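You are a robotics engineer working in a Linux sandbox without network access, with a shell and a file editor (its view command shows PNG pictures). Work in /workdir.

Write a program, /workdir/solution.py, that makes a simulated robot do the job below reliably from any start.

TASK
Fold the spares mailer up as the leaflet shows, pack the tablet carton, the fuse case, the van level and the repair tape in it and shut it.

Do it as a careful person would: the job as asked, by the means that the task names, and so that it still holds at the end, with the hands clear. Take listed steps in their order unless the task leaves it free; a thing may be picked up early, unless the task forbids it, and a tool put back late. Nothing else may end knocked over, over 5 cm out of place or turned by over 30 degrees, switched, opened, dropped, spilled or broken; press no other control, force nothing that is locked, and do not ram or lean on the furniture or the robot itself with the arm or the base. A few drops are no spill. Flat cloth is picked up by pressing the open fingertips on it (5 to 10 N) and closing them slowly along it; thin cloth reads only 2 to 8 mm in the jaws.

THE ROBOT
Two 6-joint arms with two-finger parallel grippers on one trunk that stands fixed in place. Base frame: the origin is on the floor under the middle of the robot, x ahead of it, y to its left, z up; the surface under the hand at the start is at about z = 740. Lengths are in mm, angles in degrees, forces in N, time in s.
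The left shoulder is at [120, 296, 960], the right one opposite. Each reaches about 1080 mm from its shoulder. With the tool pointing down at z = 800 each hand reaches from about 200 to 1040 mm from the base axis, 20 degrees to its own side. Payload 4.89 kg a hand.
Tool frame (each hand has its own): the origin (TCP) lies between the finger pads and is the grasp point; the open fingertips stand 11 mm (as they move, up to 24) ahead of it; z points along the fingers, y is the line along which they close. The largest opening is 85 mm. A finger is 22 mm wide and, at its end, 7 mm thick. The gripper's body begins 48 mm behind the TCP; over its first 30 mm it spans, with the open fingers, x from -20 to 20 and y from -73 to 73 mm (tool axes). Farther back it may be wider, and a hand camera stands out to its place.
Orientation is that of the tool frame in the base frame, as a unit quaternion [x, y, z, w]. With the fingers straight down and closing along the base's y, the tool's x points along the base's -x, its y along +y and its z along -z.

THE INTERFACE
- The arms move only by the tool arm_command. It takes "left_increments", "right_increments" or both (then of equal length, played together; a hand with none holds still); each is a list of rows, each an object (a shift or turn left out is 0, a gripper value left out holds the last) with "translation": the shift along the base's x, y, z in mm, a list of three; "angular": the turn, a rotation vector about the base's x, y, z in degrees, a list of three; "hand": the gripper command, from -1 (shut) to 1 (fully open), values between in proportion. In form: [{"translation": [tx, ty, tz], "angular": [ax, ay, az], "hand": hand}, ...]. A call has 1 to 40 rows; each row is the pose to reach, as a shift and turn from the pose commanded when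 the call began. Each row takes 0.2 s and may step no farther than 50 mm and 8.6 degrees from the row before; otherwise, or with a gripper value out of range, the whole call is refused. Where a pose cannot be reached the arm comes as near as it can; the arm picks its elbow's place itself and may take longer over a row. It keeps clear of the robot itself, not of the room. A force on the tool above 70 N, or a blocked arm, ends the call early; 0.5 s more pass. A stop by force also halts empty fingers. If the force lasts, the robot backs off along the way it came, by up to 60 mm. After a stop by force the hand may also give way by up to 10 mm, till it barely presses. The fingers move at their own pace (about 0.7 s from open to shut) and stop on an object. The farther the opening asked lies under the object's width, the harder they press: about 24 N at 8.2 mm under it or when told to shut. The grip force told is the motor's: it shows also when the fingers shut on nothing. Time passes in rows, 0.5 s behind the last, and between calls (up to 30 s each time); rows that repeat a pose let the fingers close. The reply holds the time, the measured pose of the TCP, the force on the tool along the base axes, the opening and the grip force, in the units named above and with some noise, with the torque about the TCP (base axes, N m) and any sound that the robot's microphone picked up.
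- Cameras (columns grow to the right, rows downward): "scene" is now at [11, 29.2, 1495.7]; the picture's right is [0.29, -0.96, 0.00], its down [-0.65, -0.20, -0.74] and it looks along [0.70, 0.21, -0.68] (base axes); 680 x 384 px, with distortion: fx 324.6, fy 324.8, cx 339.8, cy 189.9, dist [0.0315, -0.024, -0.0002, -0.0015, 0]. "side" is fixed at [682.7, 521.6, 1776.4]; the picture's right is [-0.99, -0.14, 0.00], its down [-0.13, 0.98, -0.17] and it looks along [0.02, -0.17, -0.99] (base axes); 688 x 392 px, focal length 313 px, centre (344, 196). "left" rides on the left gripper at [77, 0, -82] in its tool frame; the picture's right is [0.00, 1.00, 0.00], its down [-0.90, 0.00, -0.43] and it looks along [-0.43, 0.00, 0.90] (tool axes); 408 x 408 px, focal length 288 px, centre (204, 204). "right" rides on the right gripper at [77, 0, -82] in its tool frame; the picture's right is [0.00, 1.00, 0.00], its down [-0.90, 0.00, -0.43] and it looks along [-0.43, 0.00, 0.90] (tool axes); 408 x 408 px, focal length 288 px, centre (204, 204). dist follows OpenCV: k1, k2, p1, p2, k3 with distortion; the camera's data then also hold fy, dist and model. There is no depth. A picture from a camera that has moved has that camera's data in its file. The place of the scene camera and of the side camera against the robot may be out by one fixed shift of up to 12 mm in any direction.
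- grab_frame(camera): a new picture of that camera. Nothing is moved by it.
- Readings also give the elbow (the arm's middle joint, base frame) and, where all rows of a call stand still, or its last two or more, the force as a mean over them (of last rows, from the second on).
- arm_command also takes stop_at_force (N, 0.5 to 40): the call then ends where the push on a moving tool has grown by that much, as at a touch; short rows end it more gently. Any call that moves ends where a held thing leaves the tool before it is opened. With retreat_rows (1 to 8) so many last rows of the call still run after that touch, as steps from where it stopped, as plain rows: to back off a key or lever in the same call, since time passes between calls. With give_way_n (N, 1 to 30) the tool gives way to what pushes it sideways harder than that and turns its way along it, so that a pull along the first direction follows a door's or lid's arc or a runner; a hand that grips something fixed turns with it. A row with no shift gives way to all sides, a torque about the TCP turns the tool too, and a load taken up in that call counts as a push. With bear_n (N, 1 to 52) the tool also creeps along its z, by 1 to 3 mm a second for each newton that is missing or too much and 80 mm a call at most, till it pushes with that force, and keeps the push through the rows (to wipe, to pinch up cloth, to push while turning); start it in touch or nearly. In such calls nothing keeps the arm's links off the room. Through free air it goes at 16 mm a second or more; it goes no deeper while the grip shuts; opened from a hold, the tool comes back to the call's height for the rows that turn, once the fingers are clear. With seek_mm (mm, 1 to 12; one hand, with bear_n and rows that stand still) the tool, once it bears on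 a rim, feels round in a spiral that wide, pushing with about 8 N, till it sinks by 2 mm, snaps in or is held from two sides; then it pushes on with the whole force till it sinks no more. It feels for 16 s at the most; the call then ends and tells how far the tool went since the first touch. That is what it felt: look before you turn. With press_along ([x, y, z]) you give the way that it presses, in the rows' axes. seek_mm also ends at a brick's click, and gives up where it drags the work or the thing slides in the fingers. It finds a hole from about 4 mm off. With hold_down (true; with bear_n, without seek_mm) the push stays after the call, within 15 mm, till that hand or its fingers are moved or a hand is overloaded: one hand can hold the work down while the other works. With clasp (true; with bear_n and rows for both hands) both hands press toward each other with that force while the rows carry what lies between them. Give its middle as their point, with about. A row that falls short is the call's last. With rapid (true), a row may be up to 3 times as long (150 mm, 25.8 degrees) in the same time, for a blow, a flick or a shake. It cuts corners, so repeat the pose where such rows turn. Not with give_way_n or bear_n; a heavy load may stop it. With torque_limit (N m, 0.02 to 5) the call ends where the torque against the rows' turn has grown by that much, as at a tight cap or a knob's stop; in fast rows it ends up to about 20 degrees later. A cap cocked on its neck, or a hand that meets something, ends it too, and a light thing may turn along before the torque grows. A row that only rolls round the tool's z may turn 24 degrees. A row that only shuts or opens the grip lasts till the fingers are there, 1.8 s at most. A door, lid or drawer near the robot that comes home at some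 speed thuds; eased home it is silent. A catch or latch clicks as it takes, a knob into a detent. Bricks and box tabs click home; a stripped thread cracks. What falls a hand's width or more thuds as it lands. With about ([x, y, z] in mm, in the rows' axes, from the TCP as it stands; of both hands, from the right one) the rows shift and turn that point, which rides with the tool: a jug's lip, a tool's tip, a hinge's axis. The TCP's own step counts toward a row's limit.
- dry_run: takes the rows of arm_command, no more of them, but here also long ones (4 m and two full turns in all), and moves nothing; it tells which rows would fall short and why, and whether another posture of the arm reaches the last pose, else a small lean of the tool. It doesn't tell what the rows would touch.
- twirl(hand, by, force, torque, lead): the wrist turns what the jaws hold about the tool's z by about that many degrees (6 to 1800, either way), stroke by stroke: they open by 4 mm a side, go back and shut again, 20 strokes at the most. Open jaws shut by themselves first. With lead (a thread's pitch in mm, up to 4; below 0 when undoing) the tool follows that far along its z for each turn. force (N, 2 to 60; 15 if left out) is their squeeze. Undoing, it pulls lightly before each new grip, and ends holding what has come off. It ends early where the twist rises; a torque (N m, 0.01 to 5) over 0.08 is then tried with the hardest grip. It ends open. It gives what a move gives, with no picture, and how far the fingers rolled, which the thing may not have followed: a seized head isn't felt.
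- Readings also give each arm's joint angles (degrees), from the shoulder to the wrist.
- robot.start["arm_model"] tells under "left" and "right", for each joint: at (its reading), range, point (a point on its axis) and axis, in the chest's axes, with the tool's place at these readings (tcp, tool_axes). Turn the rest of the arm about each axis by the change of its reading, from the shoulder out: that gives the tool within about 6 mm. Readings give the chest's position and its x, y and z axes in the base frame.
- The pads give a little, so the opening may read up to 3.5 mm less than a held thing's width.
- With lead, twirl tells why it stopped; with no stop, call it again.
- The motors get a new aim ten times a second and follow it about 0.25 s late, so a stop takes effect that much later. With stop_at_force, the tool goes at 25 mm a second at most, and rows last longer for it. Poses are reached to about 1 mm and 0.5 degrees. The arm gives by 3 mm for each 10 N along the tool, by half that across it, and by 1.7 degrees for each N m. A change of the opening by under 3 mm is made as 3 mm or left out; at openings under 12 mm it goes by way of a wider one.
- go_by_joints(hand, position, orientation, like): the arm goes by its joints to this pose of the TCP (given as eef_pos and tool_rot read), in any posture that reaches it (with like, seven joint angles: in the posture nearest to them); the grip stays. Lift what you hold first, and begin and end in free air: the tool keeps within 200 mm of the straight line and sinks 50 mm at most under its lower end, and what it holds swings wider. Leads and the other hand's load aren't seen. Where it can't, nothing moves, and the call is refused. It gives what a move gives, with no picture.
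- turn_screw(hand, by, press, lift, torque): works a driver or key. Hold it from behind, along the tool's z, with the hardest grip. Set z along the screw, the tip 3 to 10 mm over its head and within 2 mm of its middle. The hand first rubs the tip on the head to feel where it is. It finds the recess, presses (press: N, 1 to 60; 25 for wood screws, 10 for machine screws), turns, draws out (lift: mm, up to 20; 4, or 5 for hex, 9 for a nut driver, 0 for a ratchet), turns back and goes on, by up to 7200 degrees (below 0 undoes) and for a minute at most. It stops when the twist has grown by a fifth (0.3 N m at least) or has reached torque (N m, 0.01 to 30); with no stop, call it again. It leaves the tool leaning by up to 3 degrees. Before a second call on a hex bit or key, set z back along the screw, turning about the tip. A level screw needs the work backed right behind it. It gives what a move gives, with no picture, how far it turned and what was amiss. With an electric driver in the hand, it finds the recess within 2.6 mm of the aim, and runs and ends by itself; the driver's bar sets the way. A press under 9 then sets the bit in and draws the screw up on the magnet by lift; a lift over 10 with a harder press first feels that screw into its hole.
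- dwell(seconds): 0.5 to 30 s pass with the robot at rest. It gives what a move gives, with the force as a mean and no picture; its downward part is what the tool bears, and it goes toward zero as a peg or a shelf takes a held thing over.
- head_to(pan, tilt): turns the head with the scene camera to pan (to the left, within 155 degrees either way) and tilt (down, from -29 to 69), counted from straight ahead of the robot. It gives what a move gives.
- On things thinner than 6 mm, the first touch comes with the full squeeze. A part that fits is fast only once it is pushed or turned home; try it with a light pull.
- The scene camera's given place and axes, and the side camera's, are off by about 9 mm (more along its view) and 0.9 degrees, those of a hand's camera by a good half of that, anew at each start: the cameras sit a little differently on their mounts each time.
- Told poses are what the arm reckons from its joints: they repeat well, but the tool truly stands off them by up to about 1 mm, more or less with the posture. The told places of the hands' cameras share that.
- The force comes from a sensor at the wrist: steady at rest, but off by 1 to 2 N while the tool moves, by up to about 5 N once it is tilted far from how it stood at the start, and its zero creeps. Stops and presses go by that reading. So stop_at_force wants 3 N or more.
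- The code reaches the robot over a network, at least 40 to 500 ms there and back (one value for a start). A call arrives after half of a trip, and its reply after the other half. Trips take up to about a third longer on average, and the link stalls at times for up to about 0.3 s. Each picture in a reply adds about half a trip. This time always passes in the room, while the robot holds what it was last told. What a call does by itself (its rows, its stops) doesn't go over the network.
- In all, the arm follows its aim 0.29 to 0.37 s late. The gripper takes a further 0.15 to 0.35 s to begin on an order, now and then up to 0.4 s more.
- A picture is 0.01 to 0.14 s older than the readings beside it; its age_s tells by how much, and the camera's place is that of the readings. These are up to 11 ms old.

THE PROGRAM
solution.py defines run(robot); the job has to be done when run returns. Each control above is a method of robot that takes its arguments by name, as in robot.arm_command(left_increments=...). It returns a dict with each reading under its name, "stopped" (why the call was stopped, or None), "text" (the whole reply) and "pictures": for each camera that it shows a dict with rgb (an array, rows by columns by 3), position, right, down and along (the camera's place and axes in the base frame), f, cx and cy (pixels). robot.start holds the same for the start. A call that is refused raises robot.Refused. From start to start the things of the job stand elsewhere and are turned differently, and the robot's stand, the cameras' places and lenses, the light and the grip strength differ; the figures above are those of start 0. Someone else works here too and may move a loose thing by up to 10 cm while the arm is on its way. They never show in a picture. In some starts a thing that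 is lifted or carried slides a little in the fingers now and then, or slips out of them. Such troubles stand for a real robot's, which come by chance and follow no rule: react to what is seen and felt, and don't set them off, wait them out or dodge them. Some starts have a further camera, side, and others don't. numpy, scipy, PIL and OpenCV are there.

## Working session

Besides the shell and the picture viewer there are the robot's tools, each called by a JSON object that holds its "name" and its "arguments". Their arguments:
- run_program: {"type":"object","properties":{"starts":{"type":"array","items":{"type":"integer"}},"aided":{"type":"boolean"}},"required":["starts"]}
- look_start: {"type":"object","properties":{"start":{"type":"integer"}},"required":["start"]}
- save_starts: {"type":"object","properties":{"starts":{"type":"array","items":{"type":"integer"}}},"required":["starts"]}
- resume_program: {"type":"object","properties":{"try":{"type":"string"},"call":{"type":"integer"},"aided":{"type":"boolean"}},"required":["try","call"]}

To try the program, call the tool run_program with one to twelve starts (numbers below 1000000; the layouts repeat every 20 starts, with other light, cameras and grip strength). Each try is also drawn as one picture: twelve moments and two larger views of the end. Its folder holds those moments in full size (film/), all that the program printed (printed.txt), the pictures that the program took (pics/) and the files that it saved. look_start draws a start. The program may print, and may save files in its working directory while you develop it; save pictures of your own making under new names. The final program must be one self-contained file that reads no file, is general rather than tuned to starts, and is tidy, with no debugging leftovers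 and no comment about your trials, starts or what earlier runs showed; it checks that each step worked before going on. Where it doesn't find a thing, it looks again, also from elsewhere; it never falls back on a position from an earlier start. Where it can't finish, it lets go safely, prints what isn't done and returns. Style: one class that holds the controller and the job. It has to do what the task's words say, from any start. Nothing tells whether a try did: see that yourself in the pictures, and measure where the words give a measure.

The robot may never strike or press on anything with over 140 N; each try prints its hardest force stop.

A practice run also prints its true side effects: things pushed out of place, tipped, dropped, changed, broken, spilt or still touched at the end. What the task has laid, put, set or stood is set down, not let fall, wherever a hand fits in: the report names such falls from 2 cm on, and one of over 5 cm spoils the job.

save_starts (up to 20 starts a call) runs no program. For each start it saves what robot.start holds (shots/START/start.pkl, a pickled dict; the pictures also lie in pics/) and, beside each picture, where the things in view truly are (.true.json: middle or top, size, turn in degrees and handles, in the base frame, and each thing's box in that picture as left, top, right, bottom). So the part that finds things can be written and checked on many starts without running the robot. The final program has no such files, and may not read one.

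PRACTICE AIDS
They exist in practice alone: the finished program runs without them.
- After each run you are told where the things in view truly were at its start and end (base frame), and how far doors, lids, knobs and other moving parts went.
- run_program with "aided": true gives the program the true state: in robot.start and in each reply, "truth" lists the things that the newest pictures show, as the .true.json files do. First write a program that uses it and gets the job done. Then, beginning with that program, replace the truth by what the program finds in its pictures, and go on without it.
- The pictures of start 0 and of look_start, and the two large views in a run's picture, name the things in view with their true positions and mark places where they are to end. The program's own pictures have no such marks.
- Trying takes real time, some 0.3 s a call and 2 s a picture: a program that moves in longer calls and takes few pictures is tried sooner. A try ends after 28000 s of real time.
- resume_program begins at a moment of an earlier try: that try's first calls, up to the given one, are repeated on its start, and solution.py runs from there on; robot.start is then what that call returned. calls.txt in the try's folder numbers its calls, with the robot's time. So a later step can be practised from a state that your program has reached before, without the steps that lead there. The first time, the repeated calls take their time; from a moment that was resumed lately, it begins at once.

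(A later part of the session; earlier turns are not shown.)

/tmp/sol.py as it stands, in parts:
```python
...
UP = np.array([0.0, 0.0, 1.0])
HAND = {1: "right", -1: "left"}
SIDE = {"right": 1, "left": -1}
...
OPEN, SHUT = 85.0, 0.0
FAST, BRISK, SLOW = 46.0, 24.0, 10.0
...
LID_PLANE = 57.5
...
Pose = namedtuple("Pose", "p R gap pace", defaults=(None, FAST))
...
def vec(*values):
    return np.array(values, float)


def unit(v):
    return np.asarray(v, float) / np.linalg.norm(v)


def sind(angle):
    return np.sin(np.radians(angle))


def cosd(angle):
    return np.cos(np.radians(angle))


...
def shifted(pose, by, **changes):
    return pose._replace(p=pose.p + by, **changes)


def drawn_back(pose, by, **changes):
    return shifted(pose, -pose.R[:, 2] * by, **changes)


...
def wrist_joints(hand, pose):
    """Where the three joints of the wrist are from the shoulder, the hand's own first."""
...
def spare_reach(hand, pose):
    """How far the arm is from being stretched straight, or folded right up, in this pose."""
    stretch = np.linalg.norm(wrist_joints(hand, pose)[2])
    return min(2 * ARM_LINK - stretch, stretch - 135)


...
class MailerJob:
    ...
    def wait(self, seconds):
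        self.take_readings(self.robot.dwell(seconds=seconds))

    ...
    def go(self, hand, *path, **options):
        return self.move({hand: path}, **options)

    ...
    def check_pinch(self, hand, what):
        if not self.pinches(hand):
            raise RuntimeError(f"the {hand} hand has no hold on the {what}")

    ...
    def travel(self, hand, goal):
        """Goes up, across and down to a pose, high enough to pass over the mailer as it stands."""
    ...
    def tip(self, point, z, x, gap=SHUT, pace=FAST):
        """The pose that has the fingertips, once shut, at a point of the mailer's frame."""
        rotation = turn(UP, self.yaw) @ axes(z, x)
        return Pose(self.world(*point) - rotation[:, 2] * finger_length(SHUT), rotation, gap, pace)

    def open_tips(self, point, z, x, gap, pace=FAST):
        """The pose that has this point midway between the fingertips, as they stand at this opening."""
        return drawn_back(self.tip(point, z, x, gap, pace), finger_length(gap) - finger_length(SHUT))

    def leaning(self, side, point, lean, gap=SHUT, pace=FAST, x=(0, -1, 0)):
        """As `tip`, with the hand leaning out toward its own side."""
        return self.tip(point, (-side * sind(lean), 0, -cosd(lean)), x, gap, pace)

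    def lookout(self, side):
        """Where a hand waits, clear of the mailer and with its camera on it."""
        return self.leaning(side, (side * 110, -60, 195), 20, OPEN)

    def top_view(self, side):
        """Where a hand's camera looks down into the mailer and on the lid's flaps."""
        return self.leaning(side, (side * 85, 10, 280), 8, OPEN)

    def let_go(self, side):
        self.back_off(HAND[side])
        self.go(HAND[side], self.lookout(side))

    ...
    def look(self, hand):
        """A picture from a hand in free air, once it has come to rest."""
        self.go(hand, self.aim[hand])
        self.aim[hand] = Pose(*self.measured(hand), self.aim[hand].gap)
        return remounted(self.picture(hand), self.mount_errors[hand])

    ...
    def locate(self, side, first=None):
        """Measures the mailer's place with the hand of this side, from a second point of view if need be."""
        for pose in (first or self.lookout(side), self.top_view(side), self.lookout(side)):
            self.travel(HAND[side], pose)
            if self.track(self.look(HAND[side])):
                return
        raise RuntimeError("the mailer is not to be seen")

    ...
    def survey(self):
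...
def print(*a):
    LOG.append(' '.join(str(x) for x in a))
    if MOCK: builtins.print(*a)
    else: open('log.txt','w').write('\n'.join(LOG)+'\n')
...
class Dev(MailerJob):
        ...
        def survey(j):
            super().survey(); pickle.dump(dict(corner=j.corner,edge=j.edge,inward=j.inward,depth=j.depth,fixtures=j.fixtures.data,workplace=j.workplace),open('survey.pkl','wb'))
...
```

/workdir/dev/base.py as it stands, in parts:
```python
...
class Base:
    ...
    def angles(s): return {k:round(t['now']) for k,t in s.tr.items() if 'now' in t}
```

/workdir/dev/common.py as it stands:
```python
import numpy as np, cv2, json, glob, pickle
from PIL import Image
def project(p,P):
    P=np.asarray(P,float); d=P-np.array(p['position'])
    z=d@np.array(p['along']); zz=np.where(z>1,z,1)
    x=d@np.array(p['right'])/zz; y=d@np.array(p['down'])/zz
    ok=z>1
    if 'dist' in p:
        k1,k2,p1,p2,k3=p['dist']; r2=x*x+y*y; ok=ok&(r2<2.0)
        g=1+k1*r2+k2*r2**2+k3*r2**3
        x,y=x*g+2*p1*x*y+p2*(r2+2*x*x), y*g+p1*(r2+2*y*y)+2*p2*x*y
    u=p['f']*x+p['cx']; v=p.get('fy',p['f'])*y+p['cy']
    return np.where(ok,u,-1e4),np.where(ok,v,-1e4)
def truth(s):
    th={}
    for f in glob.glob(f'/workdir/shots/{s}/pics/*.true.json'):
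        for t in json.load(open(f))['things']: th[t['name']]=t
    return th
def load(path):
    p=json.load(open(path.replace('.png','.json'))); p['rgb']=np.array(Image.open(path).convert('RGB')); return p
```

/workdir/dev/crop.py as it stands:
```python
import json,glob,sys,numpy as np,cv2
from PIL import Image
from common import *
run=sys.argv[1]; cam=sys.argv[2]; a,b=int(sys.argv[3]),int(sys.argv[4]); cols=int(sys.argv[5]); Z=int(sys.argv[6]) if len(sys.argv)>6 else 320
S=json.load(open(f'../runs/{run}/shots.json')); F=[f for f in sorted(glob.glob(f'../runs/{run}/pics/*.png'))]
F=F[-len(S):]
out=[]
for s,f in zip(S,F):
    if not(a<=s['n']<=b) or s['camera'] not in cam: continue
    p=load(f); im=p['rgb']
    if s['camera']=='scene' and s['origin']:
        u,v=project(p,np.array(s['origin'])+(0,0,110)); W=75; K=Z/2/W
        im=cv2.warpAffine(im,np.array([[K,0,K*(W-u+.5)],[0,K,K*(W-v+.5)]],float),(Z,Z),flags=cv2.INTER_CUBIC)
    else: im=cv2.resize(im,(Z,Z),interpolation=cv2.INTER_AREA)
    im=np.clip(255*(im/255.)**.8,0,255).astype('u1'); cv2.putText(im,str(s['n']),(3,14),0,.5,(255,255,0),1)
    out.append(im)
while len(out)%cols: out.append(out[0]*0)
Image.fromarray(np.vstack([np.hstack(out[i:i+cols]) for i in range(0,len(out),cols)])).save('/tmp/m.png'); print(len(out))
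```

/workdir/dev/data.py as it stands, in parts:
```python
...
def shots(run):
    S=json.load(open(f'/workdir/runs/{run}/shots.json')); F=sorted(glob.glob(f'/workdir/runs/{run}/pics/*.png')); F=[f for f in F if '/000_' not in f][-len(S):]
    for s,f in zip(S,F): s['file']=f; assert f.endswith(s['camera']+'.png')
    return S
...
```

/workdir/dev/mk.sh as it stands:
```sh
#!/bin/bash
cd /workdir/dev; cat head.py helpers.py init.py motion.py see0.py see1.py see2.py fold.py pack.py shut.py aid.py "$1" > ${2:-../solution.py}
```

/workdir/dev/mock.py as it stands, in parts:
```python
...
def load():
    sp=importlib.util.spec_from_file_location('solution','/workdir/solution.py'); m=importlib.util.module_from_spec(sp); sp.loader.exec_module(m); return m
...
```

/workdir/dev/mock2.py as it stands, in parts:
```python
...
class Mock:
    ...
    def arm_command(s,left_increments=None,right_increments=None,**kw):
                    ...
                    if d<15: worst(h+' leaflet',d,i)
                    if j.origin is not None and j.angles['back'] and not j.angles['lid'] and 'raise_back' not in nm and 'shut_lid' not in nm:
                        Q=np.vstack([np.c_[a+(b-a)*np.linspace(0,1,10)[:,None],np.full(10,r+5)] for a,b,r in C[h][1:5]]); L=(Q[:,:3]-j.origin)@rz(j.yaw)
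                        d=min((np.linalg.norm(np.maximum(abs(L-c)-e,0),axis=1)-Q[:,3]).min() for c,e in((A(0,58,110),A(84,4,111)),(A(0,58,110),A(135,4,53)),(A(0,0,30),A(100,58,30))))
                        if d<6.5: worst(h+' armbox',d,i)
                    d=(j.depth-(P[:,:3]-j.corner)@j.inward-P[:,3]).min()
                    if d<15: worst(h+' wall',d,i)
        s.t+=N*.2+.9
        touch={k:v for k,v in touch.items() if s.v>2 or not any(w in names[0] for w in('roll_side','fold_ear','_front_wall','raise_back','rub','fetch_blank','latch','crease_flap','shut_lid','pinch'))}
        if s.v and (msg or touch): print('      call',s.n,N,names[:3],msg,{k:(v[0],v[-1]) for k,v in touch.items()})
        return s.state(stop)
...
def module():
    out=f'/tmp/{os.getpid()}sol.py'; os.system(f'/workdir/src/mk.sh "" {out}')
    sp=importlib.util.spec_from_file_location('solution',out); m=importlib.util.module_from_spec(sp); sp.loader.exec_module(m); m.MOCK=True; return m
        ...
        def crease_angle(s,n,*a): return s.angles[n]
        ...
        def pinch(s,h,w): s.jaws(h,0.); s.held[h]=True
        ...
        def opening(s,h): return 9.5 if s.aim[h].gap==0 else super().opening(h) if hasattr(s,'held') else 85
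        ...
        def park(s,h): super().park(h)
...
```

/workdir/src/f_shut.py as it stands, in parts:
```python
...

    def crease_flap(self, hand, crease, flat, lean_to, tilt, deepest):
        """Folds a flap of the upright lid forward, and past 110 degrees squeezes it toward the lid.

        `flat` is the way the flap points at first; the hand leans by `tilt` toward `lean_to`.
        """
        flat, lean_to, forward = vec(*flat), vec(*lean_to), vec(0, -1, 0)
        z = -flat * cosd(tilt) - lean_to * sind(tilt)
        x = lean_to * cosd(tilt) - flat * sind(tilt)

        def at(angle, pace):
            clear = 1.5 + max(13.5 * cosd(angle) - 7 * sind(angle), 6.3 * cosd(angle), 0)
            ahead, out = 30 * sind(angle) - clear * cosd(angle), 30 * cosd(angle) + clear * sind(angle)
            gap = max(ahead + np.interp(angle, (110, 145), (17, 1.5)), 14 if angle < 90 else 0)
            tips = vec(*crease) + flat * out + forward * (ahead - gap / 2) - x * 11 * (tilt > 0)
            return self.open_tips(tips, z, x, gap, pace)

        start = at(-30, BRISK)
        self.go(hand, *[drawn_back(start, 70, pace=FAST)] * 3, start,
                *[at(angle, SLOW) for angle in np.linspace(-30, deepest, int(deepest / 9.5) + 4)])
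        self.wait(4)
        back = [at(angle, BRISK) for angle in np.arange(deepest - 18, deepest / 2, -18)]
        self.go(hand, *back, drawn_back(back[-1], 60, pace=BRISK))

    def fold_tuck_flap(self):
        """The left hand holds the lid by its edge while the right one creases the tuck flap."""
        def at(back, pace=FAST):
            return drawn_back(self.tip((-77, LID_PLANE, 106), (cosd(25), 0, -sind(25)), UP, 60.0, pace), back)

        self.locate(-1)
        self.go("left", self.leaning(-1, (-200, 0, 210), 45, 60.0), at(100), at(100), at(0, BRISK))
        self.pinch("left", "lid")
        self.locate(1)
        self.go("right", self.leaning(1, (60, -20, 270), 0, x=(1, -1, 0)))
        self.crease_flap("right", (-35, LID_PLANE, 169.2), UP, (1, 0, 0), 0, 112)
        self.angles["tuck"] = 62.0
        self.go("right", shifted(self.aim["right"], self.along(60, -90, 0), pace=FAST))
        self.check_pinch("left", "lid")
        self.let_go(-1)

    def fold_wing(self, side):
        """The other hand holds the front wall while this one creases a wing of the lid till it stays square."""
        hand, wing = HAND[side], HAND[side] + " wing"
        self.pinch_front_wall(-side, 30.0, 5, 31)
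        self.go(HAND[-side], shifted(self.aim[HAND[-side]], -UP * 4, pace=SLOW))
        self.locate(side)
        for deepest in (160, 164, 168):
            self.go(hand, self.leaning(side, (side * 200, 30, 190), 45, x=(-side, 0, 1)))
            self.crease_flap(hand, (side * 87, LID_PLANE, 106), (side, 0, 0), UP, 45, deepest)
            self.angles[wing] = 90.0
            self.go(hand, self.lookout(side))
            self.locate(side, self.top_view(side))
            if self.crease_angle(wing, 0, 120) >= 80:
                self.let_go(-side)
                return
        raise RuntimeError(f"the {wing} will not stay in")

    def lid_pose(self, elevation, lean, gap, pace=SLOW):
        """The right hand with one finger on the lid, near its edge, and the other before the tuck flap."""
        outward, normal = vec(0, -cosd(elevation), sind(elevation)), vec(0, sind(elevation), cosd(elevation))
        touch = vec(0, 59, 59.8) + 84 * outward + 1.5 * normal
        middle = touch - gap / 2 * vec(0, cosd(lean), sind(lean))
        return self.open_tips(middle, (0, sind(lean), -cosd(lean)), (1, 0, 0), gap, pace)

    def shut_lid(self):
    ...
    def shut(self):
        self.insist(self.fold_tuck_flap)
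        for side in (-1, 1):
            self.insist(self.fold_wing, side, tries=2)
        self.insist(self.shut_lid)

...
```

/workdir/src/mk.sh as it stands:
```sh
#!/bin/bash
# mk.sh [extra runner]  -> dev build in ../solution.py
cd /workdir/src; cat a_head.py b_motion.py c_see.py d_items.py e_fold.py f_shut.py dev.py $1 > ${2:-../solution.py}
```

```bash
cd /workdir/dev; python3 -c "
import json,numpy as np,mock2
from scipy.spatial.transform import Rotation as Ro
m=mock2.module()
S=json.load(open('../runs/025_start63/shots.json'))
for s in S[-3:]:
    r=s['readings']; P=m.Pose(np.array(r['left_eef_pos']),Ro.from_quat(r['left_tool_rot']).as_matrix())
    print(s['n'],s['origin'],s['yaw'],r['left_eef_pos'],P.R[:,2].round(2),r['left_joint angles'],r['left_elbow'],m.spare_reach('left',P),[x.round() for x in m.wrist_joints('left',P)])
import glob
out=[]
for f in glob.glob('../runs/02[0-5]*/shots.json')+glob.glob('../runs/01*/shots.json'):
    for s in json.load(open(f)):
        r=s.get('readings')
        if r:
            for h in('left','right'): out.append((r[h+'_joint angles'][3],f,s['n'],h,r[h+'_joint angles']))
for o in sorted(out)[-8:]: print(o)
print(pickle.load(open('../shots/3/start.pkl','rb'))['arm_model']['left'] if (pickle:=__import__('pickle')) else 0)
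"; sed -n 1,60p ../runs/025_start63/log.txt | cut -c1-260
```

```text
143 [620.0929774763806, 378.7457843372604, 740.0] -115.96510156092566 [556.5, 377.6, 987.8] [-0.  0. -1.] [-10.5, 2.8, 0.0, 110.3, 112.9, 90.4, -15.5] [82.1, 417.0, 1384.0] 333.5695011559427 [array([497., -44., 270.]), array([399., -61., 270.]), array([377.,  64., 270.])]
146 [618.4161987059865, 382.1239456828995, 740.0] -115.91794778335277 [525.1, 465.9, 778.9] [ 0.8 -0.4 -0.5] [-52.2, 50.4, 0.0, 151.1, 221.1, 31.9, 22.6] [266.0, 675.2, 1231.1] 77.42452817618693 [array([276., 138., -60.]), array([218.,  66., -98.]), array([119., 146., -98.])]
151 [618.4161987059865, 382.1239456828995, 740.0] -115.91794778335277 [481.4, 487.7, 807.1] [ 0.8 -0.4 -0.5] [-62.7, 36.5, 0.0, 159.0, 198.0, 30.1, 2.9] [182.2, 640.9, 1302.2] 22.7531203780446 [array([233., 159., -32.]), array([185.,  72., -41.]), array([ 74., 133., -41.])]
(150.4, '../runs/018_start4/shots.json', 262, 'right', [2.6, 22.7, 0.0, 150.4, 228.2, 59.5, -175.6])
(150.4, '../runs/018_start4/shots.json', 263, 'right', [2.6, 22.7, 0.0, 150.4, 228.2, 59.5, -175.6])
(150.8, '../runs/018_start4/shots.json', 268, 'right', [4.4, 46.2, 0.0, 150.8, 267.7, 62.3, -175.2])
(150.8, '../runs/018_start4/shots.json', 269, 'right', [4.4, 46.2, 0.0, 150.8, 267.7, 62.3, -175.2])
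(151.0, '../runs/018_start4/shots.json', 265, 'right', [4.0, 45.6, 0.0, 151.0, 266.6, 61.5, -175.6])
(151.0, '../runs/018_start4/shots.json', 266, 'right', [4.0, 45.6, 0.0, 151.0, 266.6, 61.5, -175.6])
(151.1, '../runs/025_start63/shots.json', 146, 'left', [-52.2, 50.4, 0.0, 151.1, 221.1, 31.9, 22.6])
(159.0, '../runs/025_start63/shots.json', 151, 'left', [-62.7, 36.5, 0.0, 159.0, 198.0, 30.1, 2.9])
{'at': [-15.88, 10.18, 0.0, 97.49, 107.78, 90.22, -15.93], 'range': [[-170.0, 170.0], [-95.0, 112.0], [0.0, 0.0], [2.0, 164.0], [-66.0, 273.0], [-170.0, 170.0], [-175.0, 175.0]], 'point': [[60.0, 420.0, 0.0], [97.8, 287.3, 0.0], [97.8, 287.3, 0.0], [134.1, 433.8, 418.3], [493.4, 536.0, 299.3], [528.1, 413.9, 299.3], [624.4, 441.7, 199.5]], 'axis': [[0.0, 0.0, -1.0], [-0.2737, 0.9618, 0.0], [0.0, 0.0, 0.0], [-0.2737, 0.9618, 0.0], [0.2737, -0.9618, 0.0], [0.9618, 0.2737, 0.0019], [-0.0008, -0.0043, 1.0]], 'slides': [False, False, False, False, False, False, False], 'tcp': [624.5, 442.3, 57.5], 'tool_axes': [[-1.0, 0.0008, -0.0008], [0.0008, 1.0, 0.0043], [0.0008, 0.0043, -1.0]]}
35 t51 sight rt True [0.7 1. ] 73
38 t55 sight vl True [0.9 1.5] 0
41 t60 sight fc True [0.7 1.7] -1
44 t63 sight tc True [1.2 1.6] 0
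50 t75 track l True 0.33/0.33 moved 8 off [ 1.5 -0.9] 0.1 tilt 0 
table [214.7  65.1 740. ] 45.0 824.0 edge shift 12 now 118 work [500.  60. 740.] mounts {'right': array([ 1.7, -1. ,  1.2,  0.4,  0. , -0.4]), 'left': array([-0.3, -2.7, 10.9, -0.2, -0.2,  0.1])}
53 t78 track l True 0.34/0.34 moved 0 off [ 1.4 -1. ] 0.1 tilt 0 
56 t82 sight fc True [0.7 1.8] -1
60 t87 sight fc True [0.2 1.2] 0
63 t93 pick['fuse case', 'left']   | L [-1.  0. -0.] 43.9 R [0. 0. 0.] 85.2
67 t104 set_down['fuse case', 'left', 20]   | L [-1.  1.  0.] 64.0 R [ 0. -0. -1.] 85.2
71 t114 sight vl True [1.  1.4] -1
76 t126 sight vl True [ 1.7 -1.6] 0
79 t132 pick['van level', 'right']   | L [-0.  1.  0.] 84.8 R [-0.  0. -1.] 43.9
83 t141 set_down['van level', 'right', 20]   | L [-1.  0.  0.] 84.8 R [-0.  0. -1.] 64.0
87 t150 sight rt True [0.9 1.5] -62
   MOVED 89 repair tape [ -6. -18.   1.]
   MOVED 90 repair tape [-19. -68.  -1.]
92 t162 sight rt False [25.9 87.5] -55
96 t169 pick['repair tape', 'right']   | L [-2.  0. -0.] 84.8 R [-0.  0. -0.] 46.8
Trying again: the repair tape was not gripped.
102 t182 sight rt True [0.7 1.8] 35
107 t193 sight rt True [0.4 0.5] -55
110 t199 pick['repair tape', 'right']   | L [-1.  0. -0.] 84.8 R [ 0.  0. -1.] 49.6
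114 t208 set_down['repair tape', 'right', 20]   | L [-1.  1.  0.] 84.8 R [-0.  0. -1.] 70.3
115 t211 twist[-19]   | L [-1.  0. -0.] 84.8 R [-0. -0.  0.] 70.3
118 t216 track l True 0.34/0.34 moved 0 off [ 1.5 -1.1] 0.1 tilt 0 
   STOP 123 stopped in row 2 (left hand): the held thing left the tool; the commanded pose is now the measured one rub/twist
124 t228 twist[-19]   | L [-0.  1.  0.] 52.0 R [ 0. -1. -1.] 70.3
127 t233 track l True 0.33/0.33 moved 1 off [ 1.3 -1.1] -0.3 tilt 0 
132 t247 slide[80]   | L [-2.  0.  0.] 0.0 R [0. 0. 0.] 70.3
135 t251 track l True 0.31/0.31 moved 3 off [ 1.5 -1.7] -0.0 tilt 0 
140 t262 slide[40]   | L [-2.  0.  0.] 0.0 R [ 0.  0. -0.] 70.3
143 t266 track l True 0.31/0.31 moved 4 off [ 0.7 -1.2] -0.1 tilt 0 
   TEXT 145 left hand out of reach, approached as far as the arm can: row 5 (row 5: the arm would meet the robot's body; short by 11.0 mm and 0.0 degrees) fetch_blank/fold_front
146 t272 fetch_blank[] off [ 0.7 -1.2] -0.1 tilt 0   | L [-1.  1.  0.] 85.2 R [ 0. -0. -0.] 70.3
Trying again: the left hand fell short of its aim.
   TEXT 148 left hand out of reach, approached as far as the arm can: row 3 (row 3: the arm would meet the robot's body; short by 11.0 mm and 0.0 degrees) back_off/free_hands
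Stopped: the left hand fell short of its aim.  Not done: folding the mailer, packing it, shutting it.
   TEXT 150 left hand out of reach, approached as far as the arm can: row 1 (row 1: the arm would meet the robot's body; short by 23.0 mm and 0.0 degrees) back_off/free_hands
The hands could not be drawn back all the way: the left hand fell short of its aim.
151 t276 end off [ 0.7 -1.2] -0.1 tilt 0   | L [-1. -0.  0.] 85.2 R [-0.  0. -1.] 70.3
```

```bash
cd /workdir; ls runs/025_start63/film; sed -n 140,152p runs/025_start63/calls.txt; python3 -c "
from PIL import Image
import glob
F=sorted(glob.glob('runs/025_start63/film/*.png'));print(F)
a=Image.open(F[-1]); print(a.size)
b=Image.open('start0/pics/000_side.png').resize((1376,784))
W=Image.new('RGB',(1400,784+a.size[1])); W.paste(b,(0,0)); W.paste(a,(0,784)); W.save('/tmp/m.png')"
```

```text
00_0s.png
01_9s.png
02_33s.png
03_51s.png
04_69s.png
05_87s.png
06_119s.png
07_145s.png
08_176s.png
09_208s.png
10_261s.png
11_277s.png
140 261.9 s arm_command
141 264.6 s arm_command
142 265.6 s arm_command
143 265.7 s grab_frame
144 270.2 s arm_command
145 272.0 s arm_command
146 272.1 s grab_frame
147 273.2 s arm_command
148 274.5 s arm_command
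149 275.4 s arm_command
150 276.4 s arm_command
151 276.5 s grab_frame
['runs/025_start63/film/00_0s.png', 'runs/025_start63/film/01_9s.png', 'runs/025_start63/film/02_33s.png', 'runs/025_start63/film/03_51s.png', 'runs/025_start63/film/04_69s.png', 'runs/025_start63/film/05_87s.png', 'runs/025_start63/film/06_119s.png', 'runs/025_start63/film/07_145s.png', 'runs/025_start63/film/08_176s.png', 'runs/025_start63/film/09_208s.png', 'runs/025_start63/film/10_261s.png', 'runs/025_start63/film/11_277s.png']
(640, 400)
```

View /workdir/runs/025_start63/film.png

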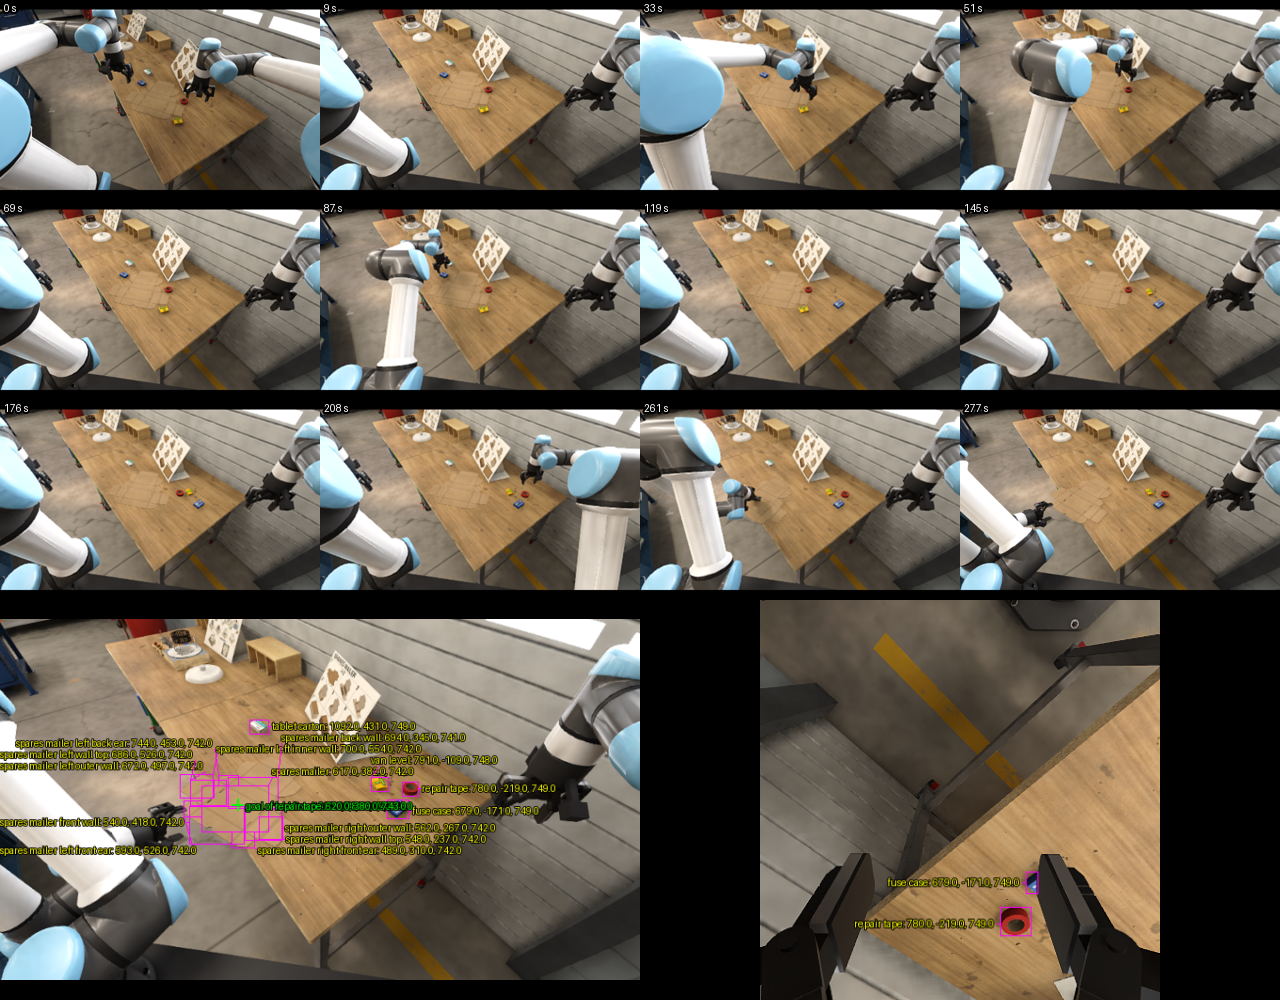

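View /tmp/m.png

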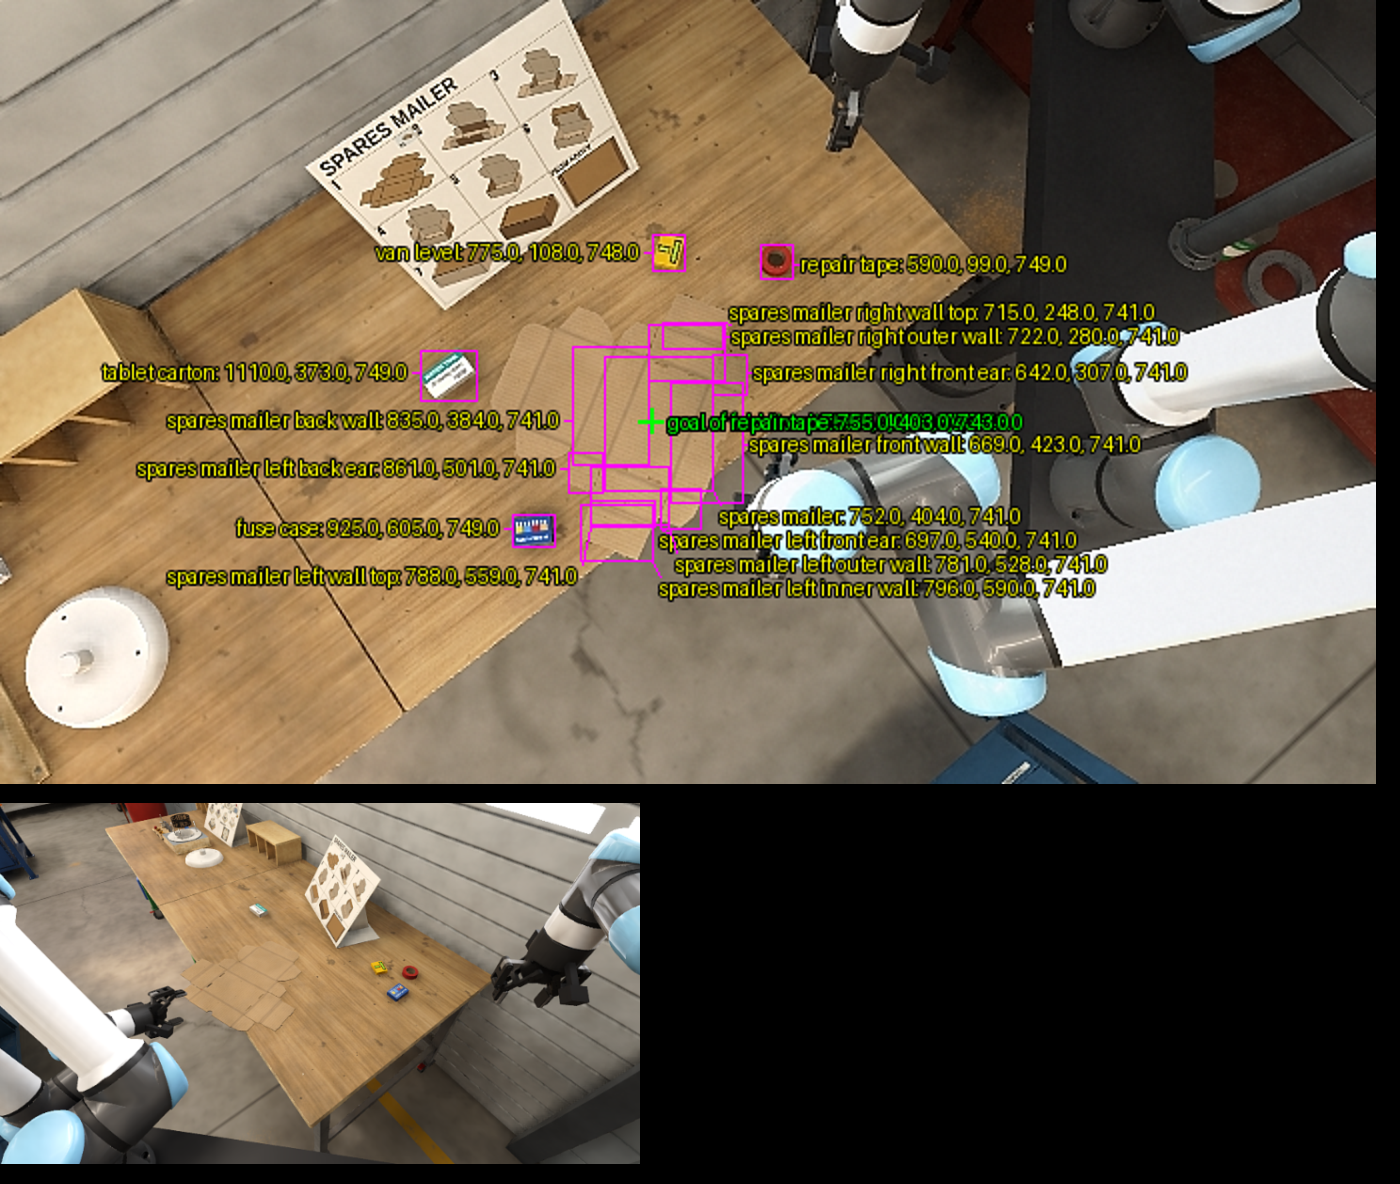

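```bash
cd /workdir; cat > dev/mkres.py <<'E'
"""mkres.py RUN N codefile : dev build that restores the state of RUN at call N and then runs the code (j = job)"""
import sys,json,pickle,os,numpy as np
run,n,code=sys.argv[1],int(sys.argv[2]),open(sys.argv[3]).read()
S=json.load(open(f'/workdir/runs/{run}/shots.json')); s=[x for x in S if x['n']>=n][0]
d=pickle.load(open(f'/workdir/runs/{run}/survey.pkl','rb'))
F=d['fixtures'][:-1][::4].round().tolist()+[d['fixtures'][-1].tolist()]
t=f'''
def run(robot):
    j=Dev(robot); A=np.array
    j.corner,j.edge,j.inward,j.depth,j.workplace=[A(x) for x in {s['table']}]
    j.fixtures=cKDTree(A({F})); j.origin=A({s['origin']}); j.yaw={s['yaw']}; j.angles={s['angles']}
    j.items={{k:(A(v[0]),v[1]) for k,v in {s['items']}.items()}}; j.mount_errors={{k:A(v) for k,v in {s['mounts']}.items()}}
    for h in SIDE:
        if j.opening(h)<11: j.aim[h]=j.aim[h]._replace(gap=SHUT)
'''+''.join('    '+l+'\n' for l in code.split('\n'))
open('/tmp/res.py','w').write(t); os.system('/workdir/src/mk.sh /tmp/res.py'); print(s['n'],s['caller'],s['angles'],list(s['items']))
E
python3 - <<'E'
import re
p='/workdir/src/f_shut.py'; s=open(p).read()
a=s.index('    def crease_flap'); b=s.index('    def fold_wing')
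s=s[:a]+'''    def fold_tuck_flap(self):
        """The left hand holds the lid by its edge while the right one sweeps the tuck flap past square."""
        def on_lid(back, pace=FAST):
            return drawn_back(self.tip((-77, LID_PLANE, 106), (cosd(25), 0, -sind(25)), UP, 60.0, pace), back)

        def on_flap(angle, pace=SLOW):
            y, z = 40 * vec(-sind(angle), cosd(angle)) + 1.5 * vec(cosd(angle), sind(angle))
            y += np.interp(angle, (0, 50, 75, 105), (12, 7, 7, -7))
            return self.tip((-35, LID_PLANE + y, 169.2 + z), -UP, (1, 0, 0), pace=pace)

        self.locate(-1)
        self.go("left", self.leaning(-1, (-200, 0, 210), 45, 60.0), on_lid(100), on_lid(100), on_lid(0, BRISK))
        self.pinch("left", "lid")
        self.locate(1)
        for deepest in (108, 116, 124):
            start = on_flap(-20, BRISK)
            self.go("right", self.leaning(1, (60, -20, 270), 0, x=(1, -1, 0)), *[shifted(start, UP * 55, pace=FAST)] * 3,
                    start, *map(on_flap, np.linspace(-20, deepest, 15)))
            self.wait(4)
            self.go("right", on_flap(85), on_flap(60), shifted(on_flap(60), UP * 70, pace=BRISK), self.leaning(1, (60, -20, 270), 0, x=(1, -1, 0)))
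            self.check_pinch("left", "lid")
            self.angles["tuck"] = 56.0
            self.locate(1, self.top_view(1))
            self.angles["tuck"] = self.crease_angle("tuck", 0, 90)
            if self.angles["tuck"] > 44:
                self.let_go(-1)
                return
        raise RuntimeError("the tuck flap will not stay bent")

    def crease_wing(self, side, deepest):
        """Folds a wing of the upright lid forward with one finger, and then squeezes it toward the lid."""
        flat = vec(side, 0, 0)
        z, x = unit(-flat - UP), unit(UP - flat)

        def at(angle, pace):
            clear = 1.5 + max(13.5 * cosd(angle) - 7 * sind(angle), 6.3 * cosd(angle), 0)
            ahead, out = 30 * sind(angle) - clear * cosd(angle), 30 * cosd(angle) + clear * sind(angle)
            gap = max(ahead + np.interp(angle, (110, 145), (17, 1.5)), 14 if angle < 90 else 0)
            return self.open_tips(vec(side * (87 + out), LID_PLANE - ahead + gap / 2, 106) - x * 11, z, x, gap, pace)

        start = at(-30, BRISK)
        self.go(HAND[side], self.leaning(side, (side * 200, 30, 190), 45, x=x), *[drawn_back(start, 70, pace=FAST)] * 3,
                start, *[at(angle, SLOW) for angle in np.linspace(-30, deepest, 20)])
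        self.wait(4)
        back = [at(angle, BRISK) for angle in np.arange(deepest - 18, deepest / 2, -18)]
        self.go(HAND[side], *back, drawn_back(back[-1], 60, pace=BRISK), self.lookout(side))

'''+s[b:]
s=s.replace('''        hand, wing = HAND[side], HAND[side] + " wing"
''','''        wing = HAND[side] + " wing"
''')
s=s.replace('''            self.go(hand, self.leaning(side, (side * 200, 30, 190), 45, x=(-side, 0, 1)))
            self.crease_flap(hand, (side * 87, LID_PLANE, 106), (side, 0, 0), UP, 45, deepest)
            self.angles[wing] = 90.0
            self.go(hand, self.lookout(side))
''','''            self.crease_wing(side, deepest)
            self.angles[wing] = 90.0
''')
open(p,'w').write(s)
E
sed -i "s/'crease_flap'/'crease_wing','fold_tuck'/" dev/mock2.py
cat > /tmp/c.py <<'E'
j.items={}
try:
    j.shut()
except RuntimeError as e: print('FAILED',e)
for p in (j.top_view(1),j.lookout(1)):
    j.travel('right',p); j.look('right')
j.park('right')
for p in (j.top_view(-1),j.lookout(-1)):
    j.travel('left',p); j.look('left')
j.wait(10)
E
cd dev; python3 mock2.py 2 2 | tail -12; sed -n 326,334p ../runs/025_start62/calls.txt; python3 mkres.py 025_start62 330 /tmp/c.py
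```

```text
      call 176 1 ['back_off:434', 'let_go:474', 'fold_left_side:1300'] {} {'l:lid': (0, 0), 'l:tuck': (0, 0), 'l:wingL': (0, 0)}
      call 177 5 ['back_off:439', 'let_go:474', 'fold_left_side:1300'] {} {'l:lid': (0, 1), 'l:tuck': (0, 2), 'l:wingL': (0, 1)}
      call 194 9 ['set_down:895', 'stow:1014', 'pack:1031'] {} {'l:inL': (7, 8), 'l:base': (8, 8), 'l:topL': (8, 8)}
      call 195 1 ['set_down:898', 'stow:1014', 'pack:1031'] {} {'l:base': (0, 0), 'l:topL': (0, 0), 'l:inL': (0, 0)}
      call 196 5 ['set_down:899', 'stow:1014', 'pack:1031'] {} {'l:inL': (0, 0)}
      call 213 9 ['set_down:895', 'stow:1014', 'pack:1031'] {} {'l:base': (8, 8), 'l:inR': (8, 8)}
      call 214 1 ['set_down:898', 'stow:1014', 'pack:1031'] {} {'l:base': (0, 0), 'l:topR': (0, 0), 'l:inR': (0, 0)}
      call 253 1 ['set_down:898', 'stow:1014', 'pack:1031'] {} {'r:topR': (0, 0), 'r:inR': (0, 0)}
      call 274 1 ['fold_wing:1362', 'shut:1408'] {} {'r:front': (0, 0)}
      call 288 1 ['fold_wing:1362', 'shut:1408'] {} {'l:front': (0, 0)}
The mailer is folded, packed and shut.
   vl r0/c0->[ 720 -200], rt r0/c0->[ 690 -310], slide 79 clear 153, route 42 [500  30], drag l tc, drag l tc, tc l37/c82->[680 260], fc l22/c28->[790 200] | t 788
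326 613.5 s arm_command
327 615.3 s arm_command
328 617.9 s arm_command
329 618.8 s arm_command
330 618.9 s grab_frame
331 622.7 s arm_command
332 623.7 s arm_command
333 623.8 s grab_frame
334 629.4 s arm_command
330 ['look', 'stow', 'insist', 'pack', 'run', 'run'] {'base': 0.0, 'front': 90.0, 'back': 90.0, 'lid': 0.0, 'tuck': 0.0, 'right front ear': 90.0, 'right back ear': 90.0, 'right outer wall': 90.0, 'right wall top': 81.0, 'right inner wall': 99.0, 'right wing': 0.0, 'left front ear': 90.0, 'left back ear': 90.0, 'left outer wall': 90.0, 'left wall top': 81.0, 'left inner wall': 99.0, 'left wing': 0.0} ['repair tape']
```

{"name": "resume_program", "arguments": {"try": "025_start62", "call": 330, "aided": true}}

```text
start 62: the program ran to its end; ended at 816 s after 88 calls; force stops 0; side effects: none; picture: runs/026_start62/film.png
truly, at the start (base frame, mm): spares mailer middle [722.0, 390.0, 741.0], turned -141.0 degrees; tablet carton middle [1099.0, 363.0, 749.0], turned -91.0 degrees; spares mailer inside top [724.0, 387.0, 743.0], turned -141.0 degrees; fuse case middle [1061.0, 462.0, 749.0], turned 27.0 degrees; van level middle [583.0, 65.0, 748.0], turned 17.0 degrees; repair tape middle [775.0, 46.0, 749.0], turned -178.0 degrees; spares mailer right front ear middle [576.0, 379.0, 741.0], turned to -0.0 degrees (shut 90.0, open 0.0); spares mailer front wall middle [668.0, 456.0, 741.0], turned to 0.0 degrees (shut 90.0, open 0.0); spares mailer right lid wing middle [746.0, 189.0, 741.0], turned to 0.0 degrees (shut 90.0, open 0.0); spares mailer right inner wall middle [574.0, 268.0, 741.0], turned to 0.0 degrees (shut 90.0, open 0.0); spares mailer right back ear middle [683.0, 249.0, 741.0], turned to 0.0 degrees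 (shut 90.0, open 0.0); spares mailer right outer wall middle [623.0, 309.0, 741.0], turned to -0.0 degrees (shut 90.0, open 0.0); spares mailer right wall top middle [598.0, 288.0, 741.0], turned to 0.0 degrees (shut 90.0, open 0.0); spares mailer left front ear middle [761.0, 531.0, 741.0], turned to -0.0 degrees (shut 90.0, open 0.0)
truly, at the end (base frame, mm): spares mailer middle [496.0, 46.0, 741.0], turned -89.0 degrees; tablet carton middle [501.0, 78.0, 752.0], turned -180.0 degrees; spares mailer inside top [500.0, 46.0, 743.0], turned -89.0 degrees; fuse case middle [506.0, 13.0, 752.0], turned 0.0 degrees; van level middle [509.0, 78.0, 770.0], turned 0.0 degrees; repair tape middle [509.0, 13.0, 770.0], turned 149.0 degrees; spares mailer left wall top middle [495.0, 141.0, 800.0], turned to 82.4 degrees (shut 90.0, open 0.0); spares mailer left front ear middle [464.0, 141.0, 769.0], turned to 89.5 degrees (shut 90.0, open 0.0); spares mailer left lid wing middle [496.0, 133.0, 776.0], turned to 91.5 degrees (shut 90.0, open 0.0); spares mailer left inner wall middle [496.0, 138.0, 772.0], turned to 96.9 degrees (shut 90.0, open 0.0); spares mailer left outer wall middle [495.0, 145.0, 771.0], turned to 89.6 degrees (shut 90.0, open 0.0); spares mailer lid middle [497.0, 46.0, 797.0], turned to 91.3 degrees (shut 90.0, open 0.0); spares mailer left back ear middle [527.0, 142.0, 769.0], turned to 89.5 degrees (shut 90.0, open 0.0); spares mailer front wall middle [439.0, 46.0, 770.0], turned to 89.3 degrees (shut 90.0, open 0.0); spares mailer tuck flap middle [443.0, 46.0, 769.0], turned to 88.3 degrees (shut 90.0, open 0.0); spares mailer back wall middle [552.0, 47.0, 771.0], turned to 91.2 degrees (shut 90.0, open 0.0)
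truly, parts that move: spares mailer right front ear turns from 90 (shut) to 0 (open) degrees: -0 at the start, -12.4 to 167.8 on the way, 89.5 at the end; spares mailer front wall turns from 90 (shut) to 0 (open) degrees: 0 at the start, 0 to 142.3 on the way, 89.3 at the end; spares mailer right lid wing turns from 90 (shut) to 0 (open) degrees: 0 at the start, 0 to 156.9 on the way, 90.1 at the end; spares mailer right inner wall turns from 90 (shut) to 0 (open) degrees: 0 at the start, 0 to 110.1 on the way, 97.4 at the end; spares mailer right back ear turns from 90 (shut) to 0 (open) degrees: 0 at the start, 0 to 159.3 on the way, 89.5 at the end; spares mailer right outer wall turns from 90 (shut) to 0 (open) degrees: -0 at the start, -0 to 90.3 on the way, 89.6 at the end; spares mailer right wall top turns from 90 (shut) to 0 (open) degrees: 0 at the start, 0 to 97.5 on the way, 81.8 at the end; spares mailer left front ear turns from 90 (shut) to 0 (open) degrees: -0 at the start, -12.4 to 165 on the way, 89.5 at the end
```

```bash
cd /workdir; cat runs/026_start62/log.txt | cut -c1-200; cd dev; python3 crop.py 026_start62 scene,right,left 9 100 5 320
```

```text
3 t624 track l True 0.27/0.27 moved 0 off [-0.3  0.1] 0.3 tilt 0 
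5 t631 pinch['left', 'lid']   | L [ 0.  2. -2.] 2.8 R [-1.  0.  0.] 84.8
8 t634 track r True 0.27/0.27 moved 1 off [-0.4  0.4] 0.3 tilt 0 
11 t647 wait[4] off [-0.4 -0.6] -0.7 tilt 0 tuck=102  | L [-1.  1. -2.] 3.2 R [ 1. -0.  4.] 0.0
15 t654 track r True 0.31/0.30 moved 1 off [-0.7 -0.1] -0.1 tilt 0 
      crease tuck 58.0 true 58.4
21 t664 track r True 0.30/0.30 moved 0 off [-0.4  0.3] 0.2 tilt 0 
23 t671 pinch['right', 'front wall']   | L [-0.  1. -1.] 85.3 R [0. 0. 1.] 2.8
27 t674 track l True 0.18/0.18 moved 1 off [-0.1 -0. ] 0.0 tilt 0 
30 t689 wait[4] off [0.9 1. ] -1.0 tilt 0 lw=158  | L [ 1.  2. -2.] 13.2 R [-1. -3.  9.] 3.2
34 t696 track l True 0.22/0.22 moved 1 off [0.  0.4] 0.4 tilt 0 
      crease left wing 84.0 true None
40 t708 track l True 0.27/0.27 moved 1 off [-0.8  0.9] -0.4 tilt 0 
42 t714 pinch['left', 'front wall']   | L [0. 1. 0.] 2.8 R [-1.  0.  1.] 85.3
46 t717 track r True 0.16/0.16 moved 1 off [ 0.5 -0.5] 0.9 tilt 0 
49 t732 wait[4] off [-0.5 -0.5] 0.9 tilt 0 rw=157  | L [-0.  3.  9.] 3.2 R [-2. -1.  1.] 14.0
53 t740 track r True 0.24/0.24 moved 1 off [-0.8 -1.5] -0.4 tilt 0 
      crease right wing 86.0 true None
60 t754 track r True 0.35/0.35 moved 2 off [ 0.  -0.3] 0.3 tilt 0 
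67 t778 wait[3] off [1.1 0.7] 0.3 tilt 0   | L [-0.  1. -0.] 85.3 R [ 0. -1.  8.] 67.2
70 t785 wait[3] off [1.1 0.7] 0.3 tilt 0   | L [-0.  0. -0.] 85.3 R [-1.  0.  1.] 85.3
73 t787 track r True 0.36/0.36 moved 1 off [0.1 0. ] 0.4 tilt 0 
      crease lid 92.0 true 91.3
88 t816 wait[10] off [0.1 0. ] 0.4 tilt 0   | L [-0.  1. -1.] 85.3 R [-0.  0.  1.] 85.3
20
```

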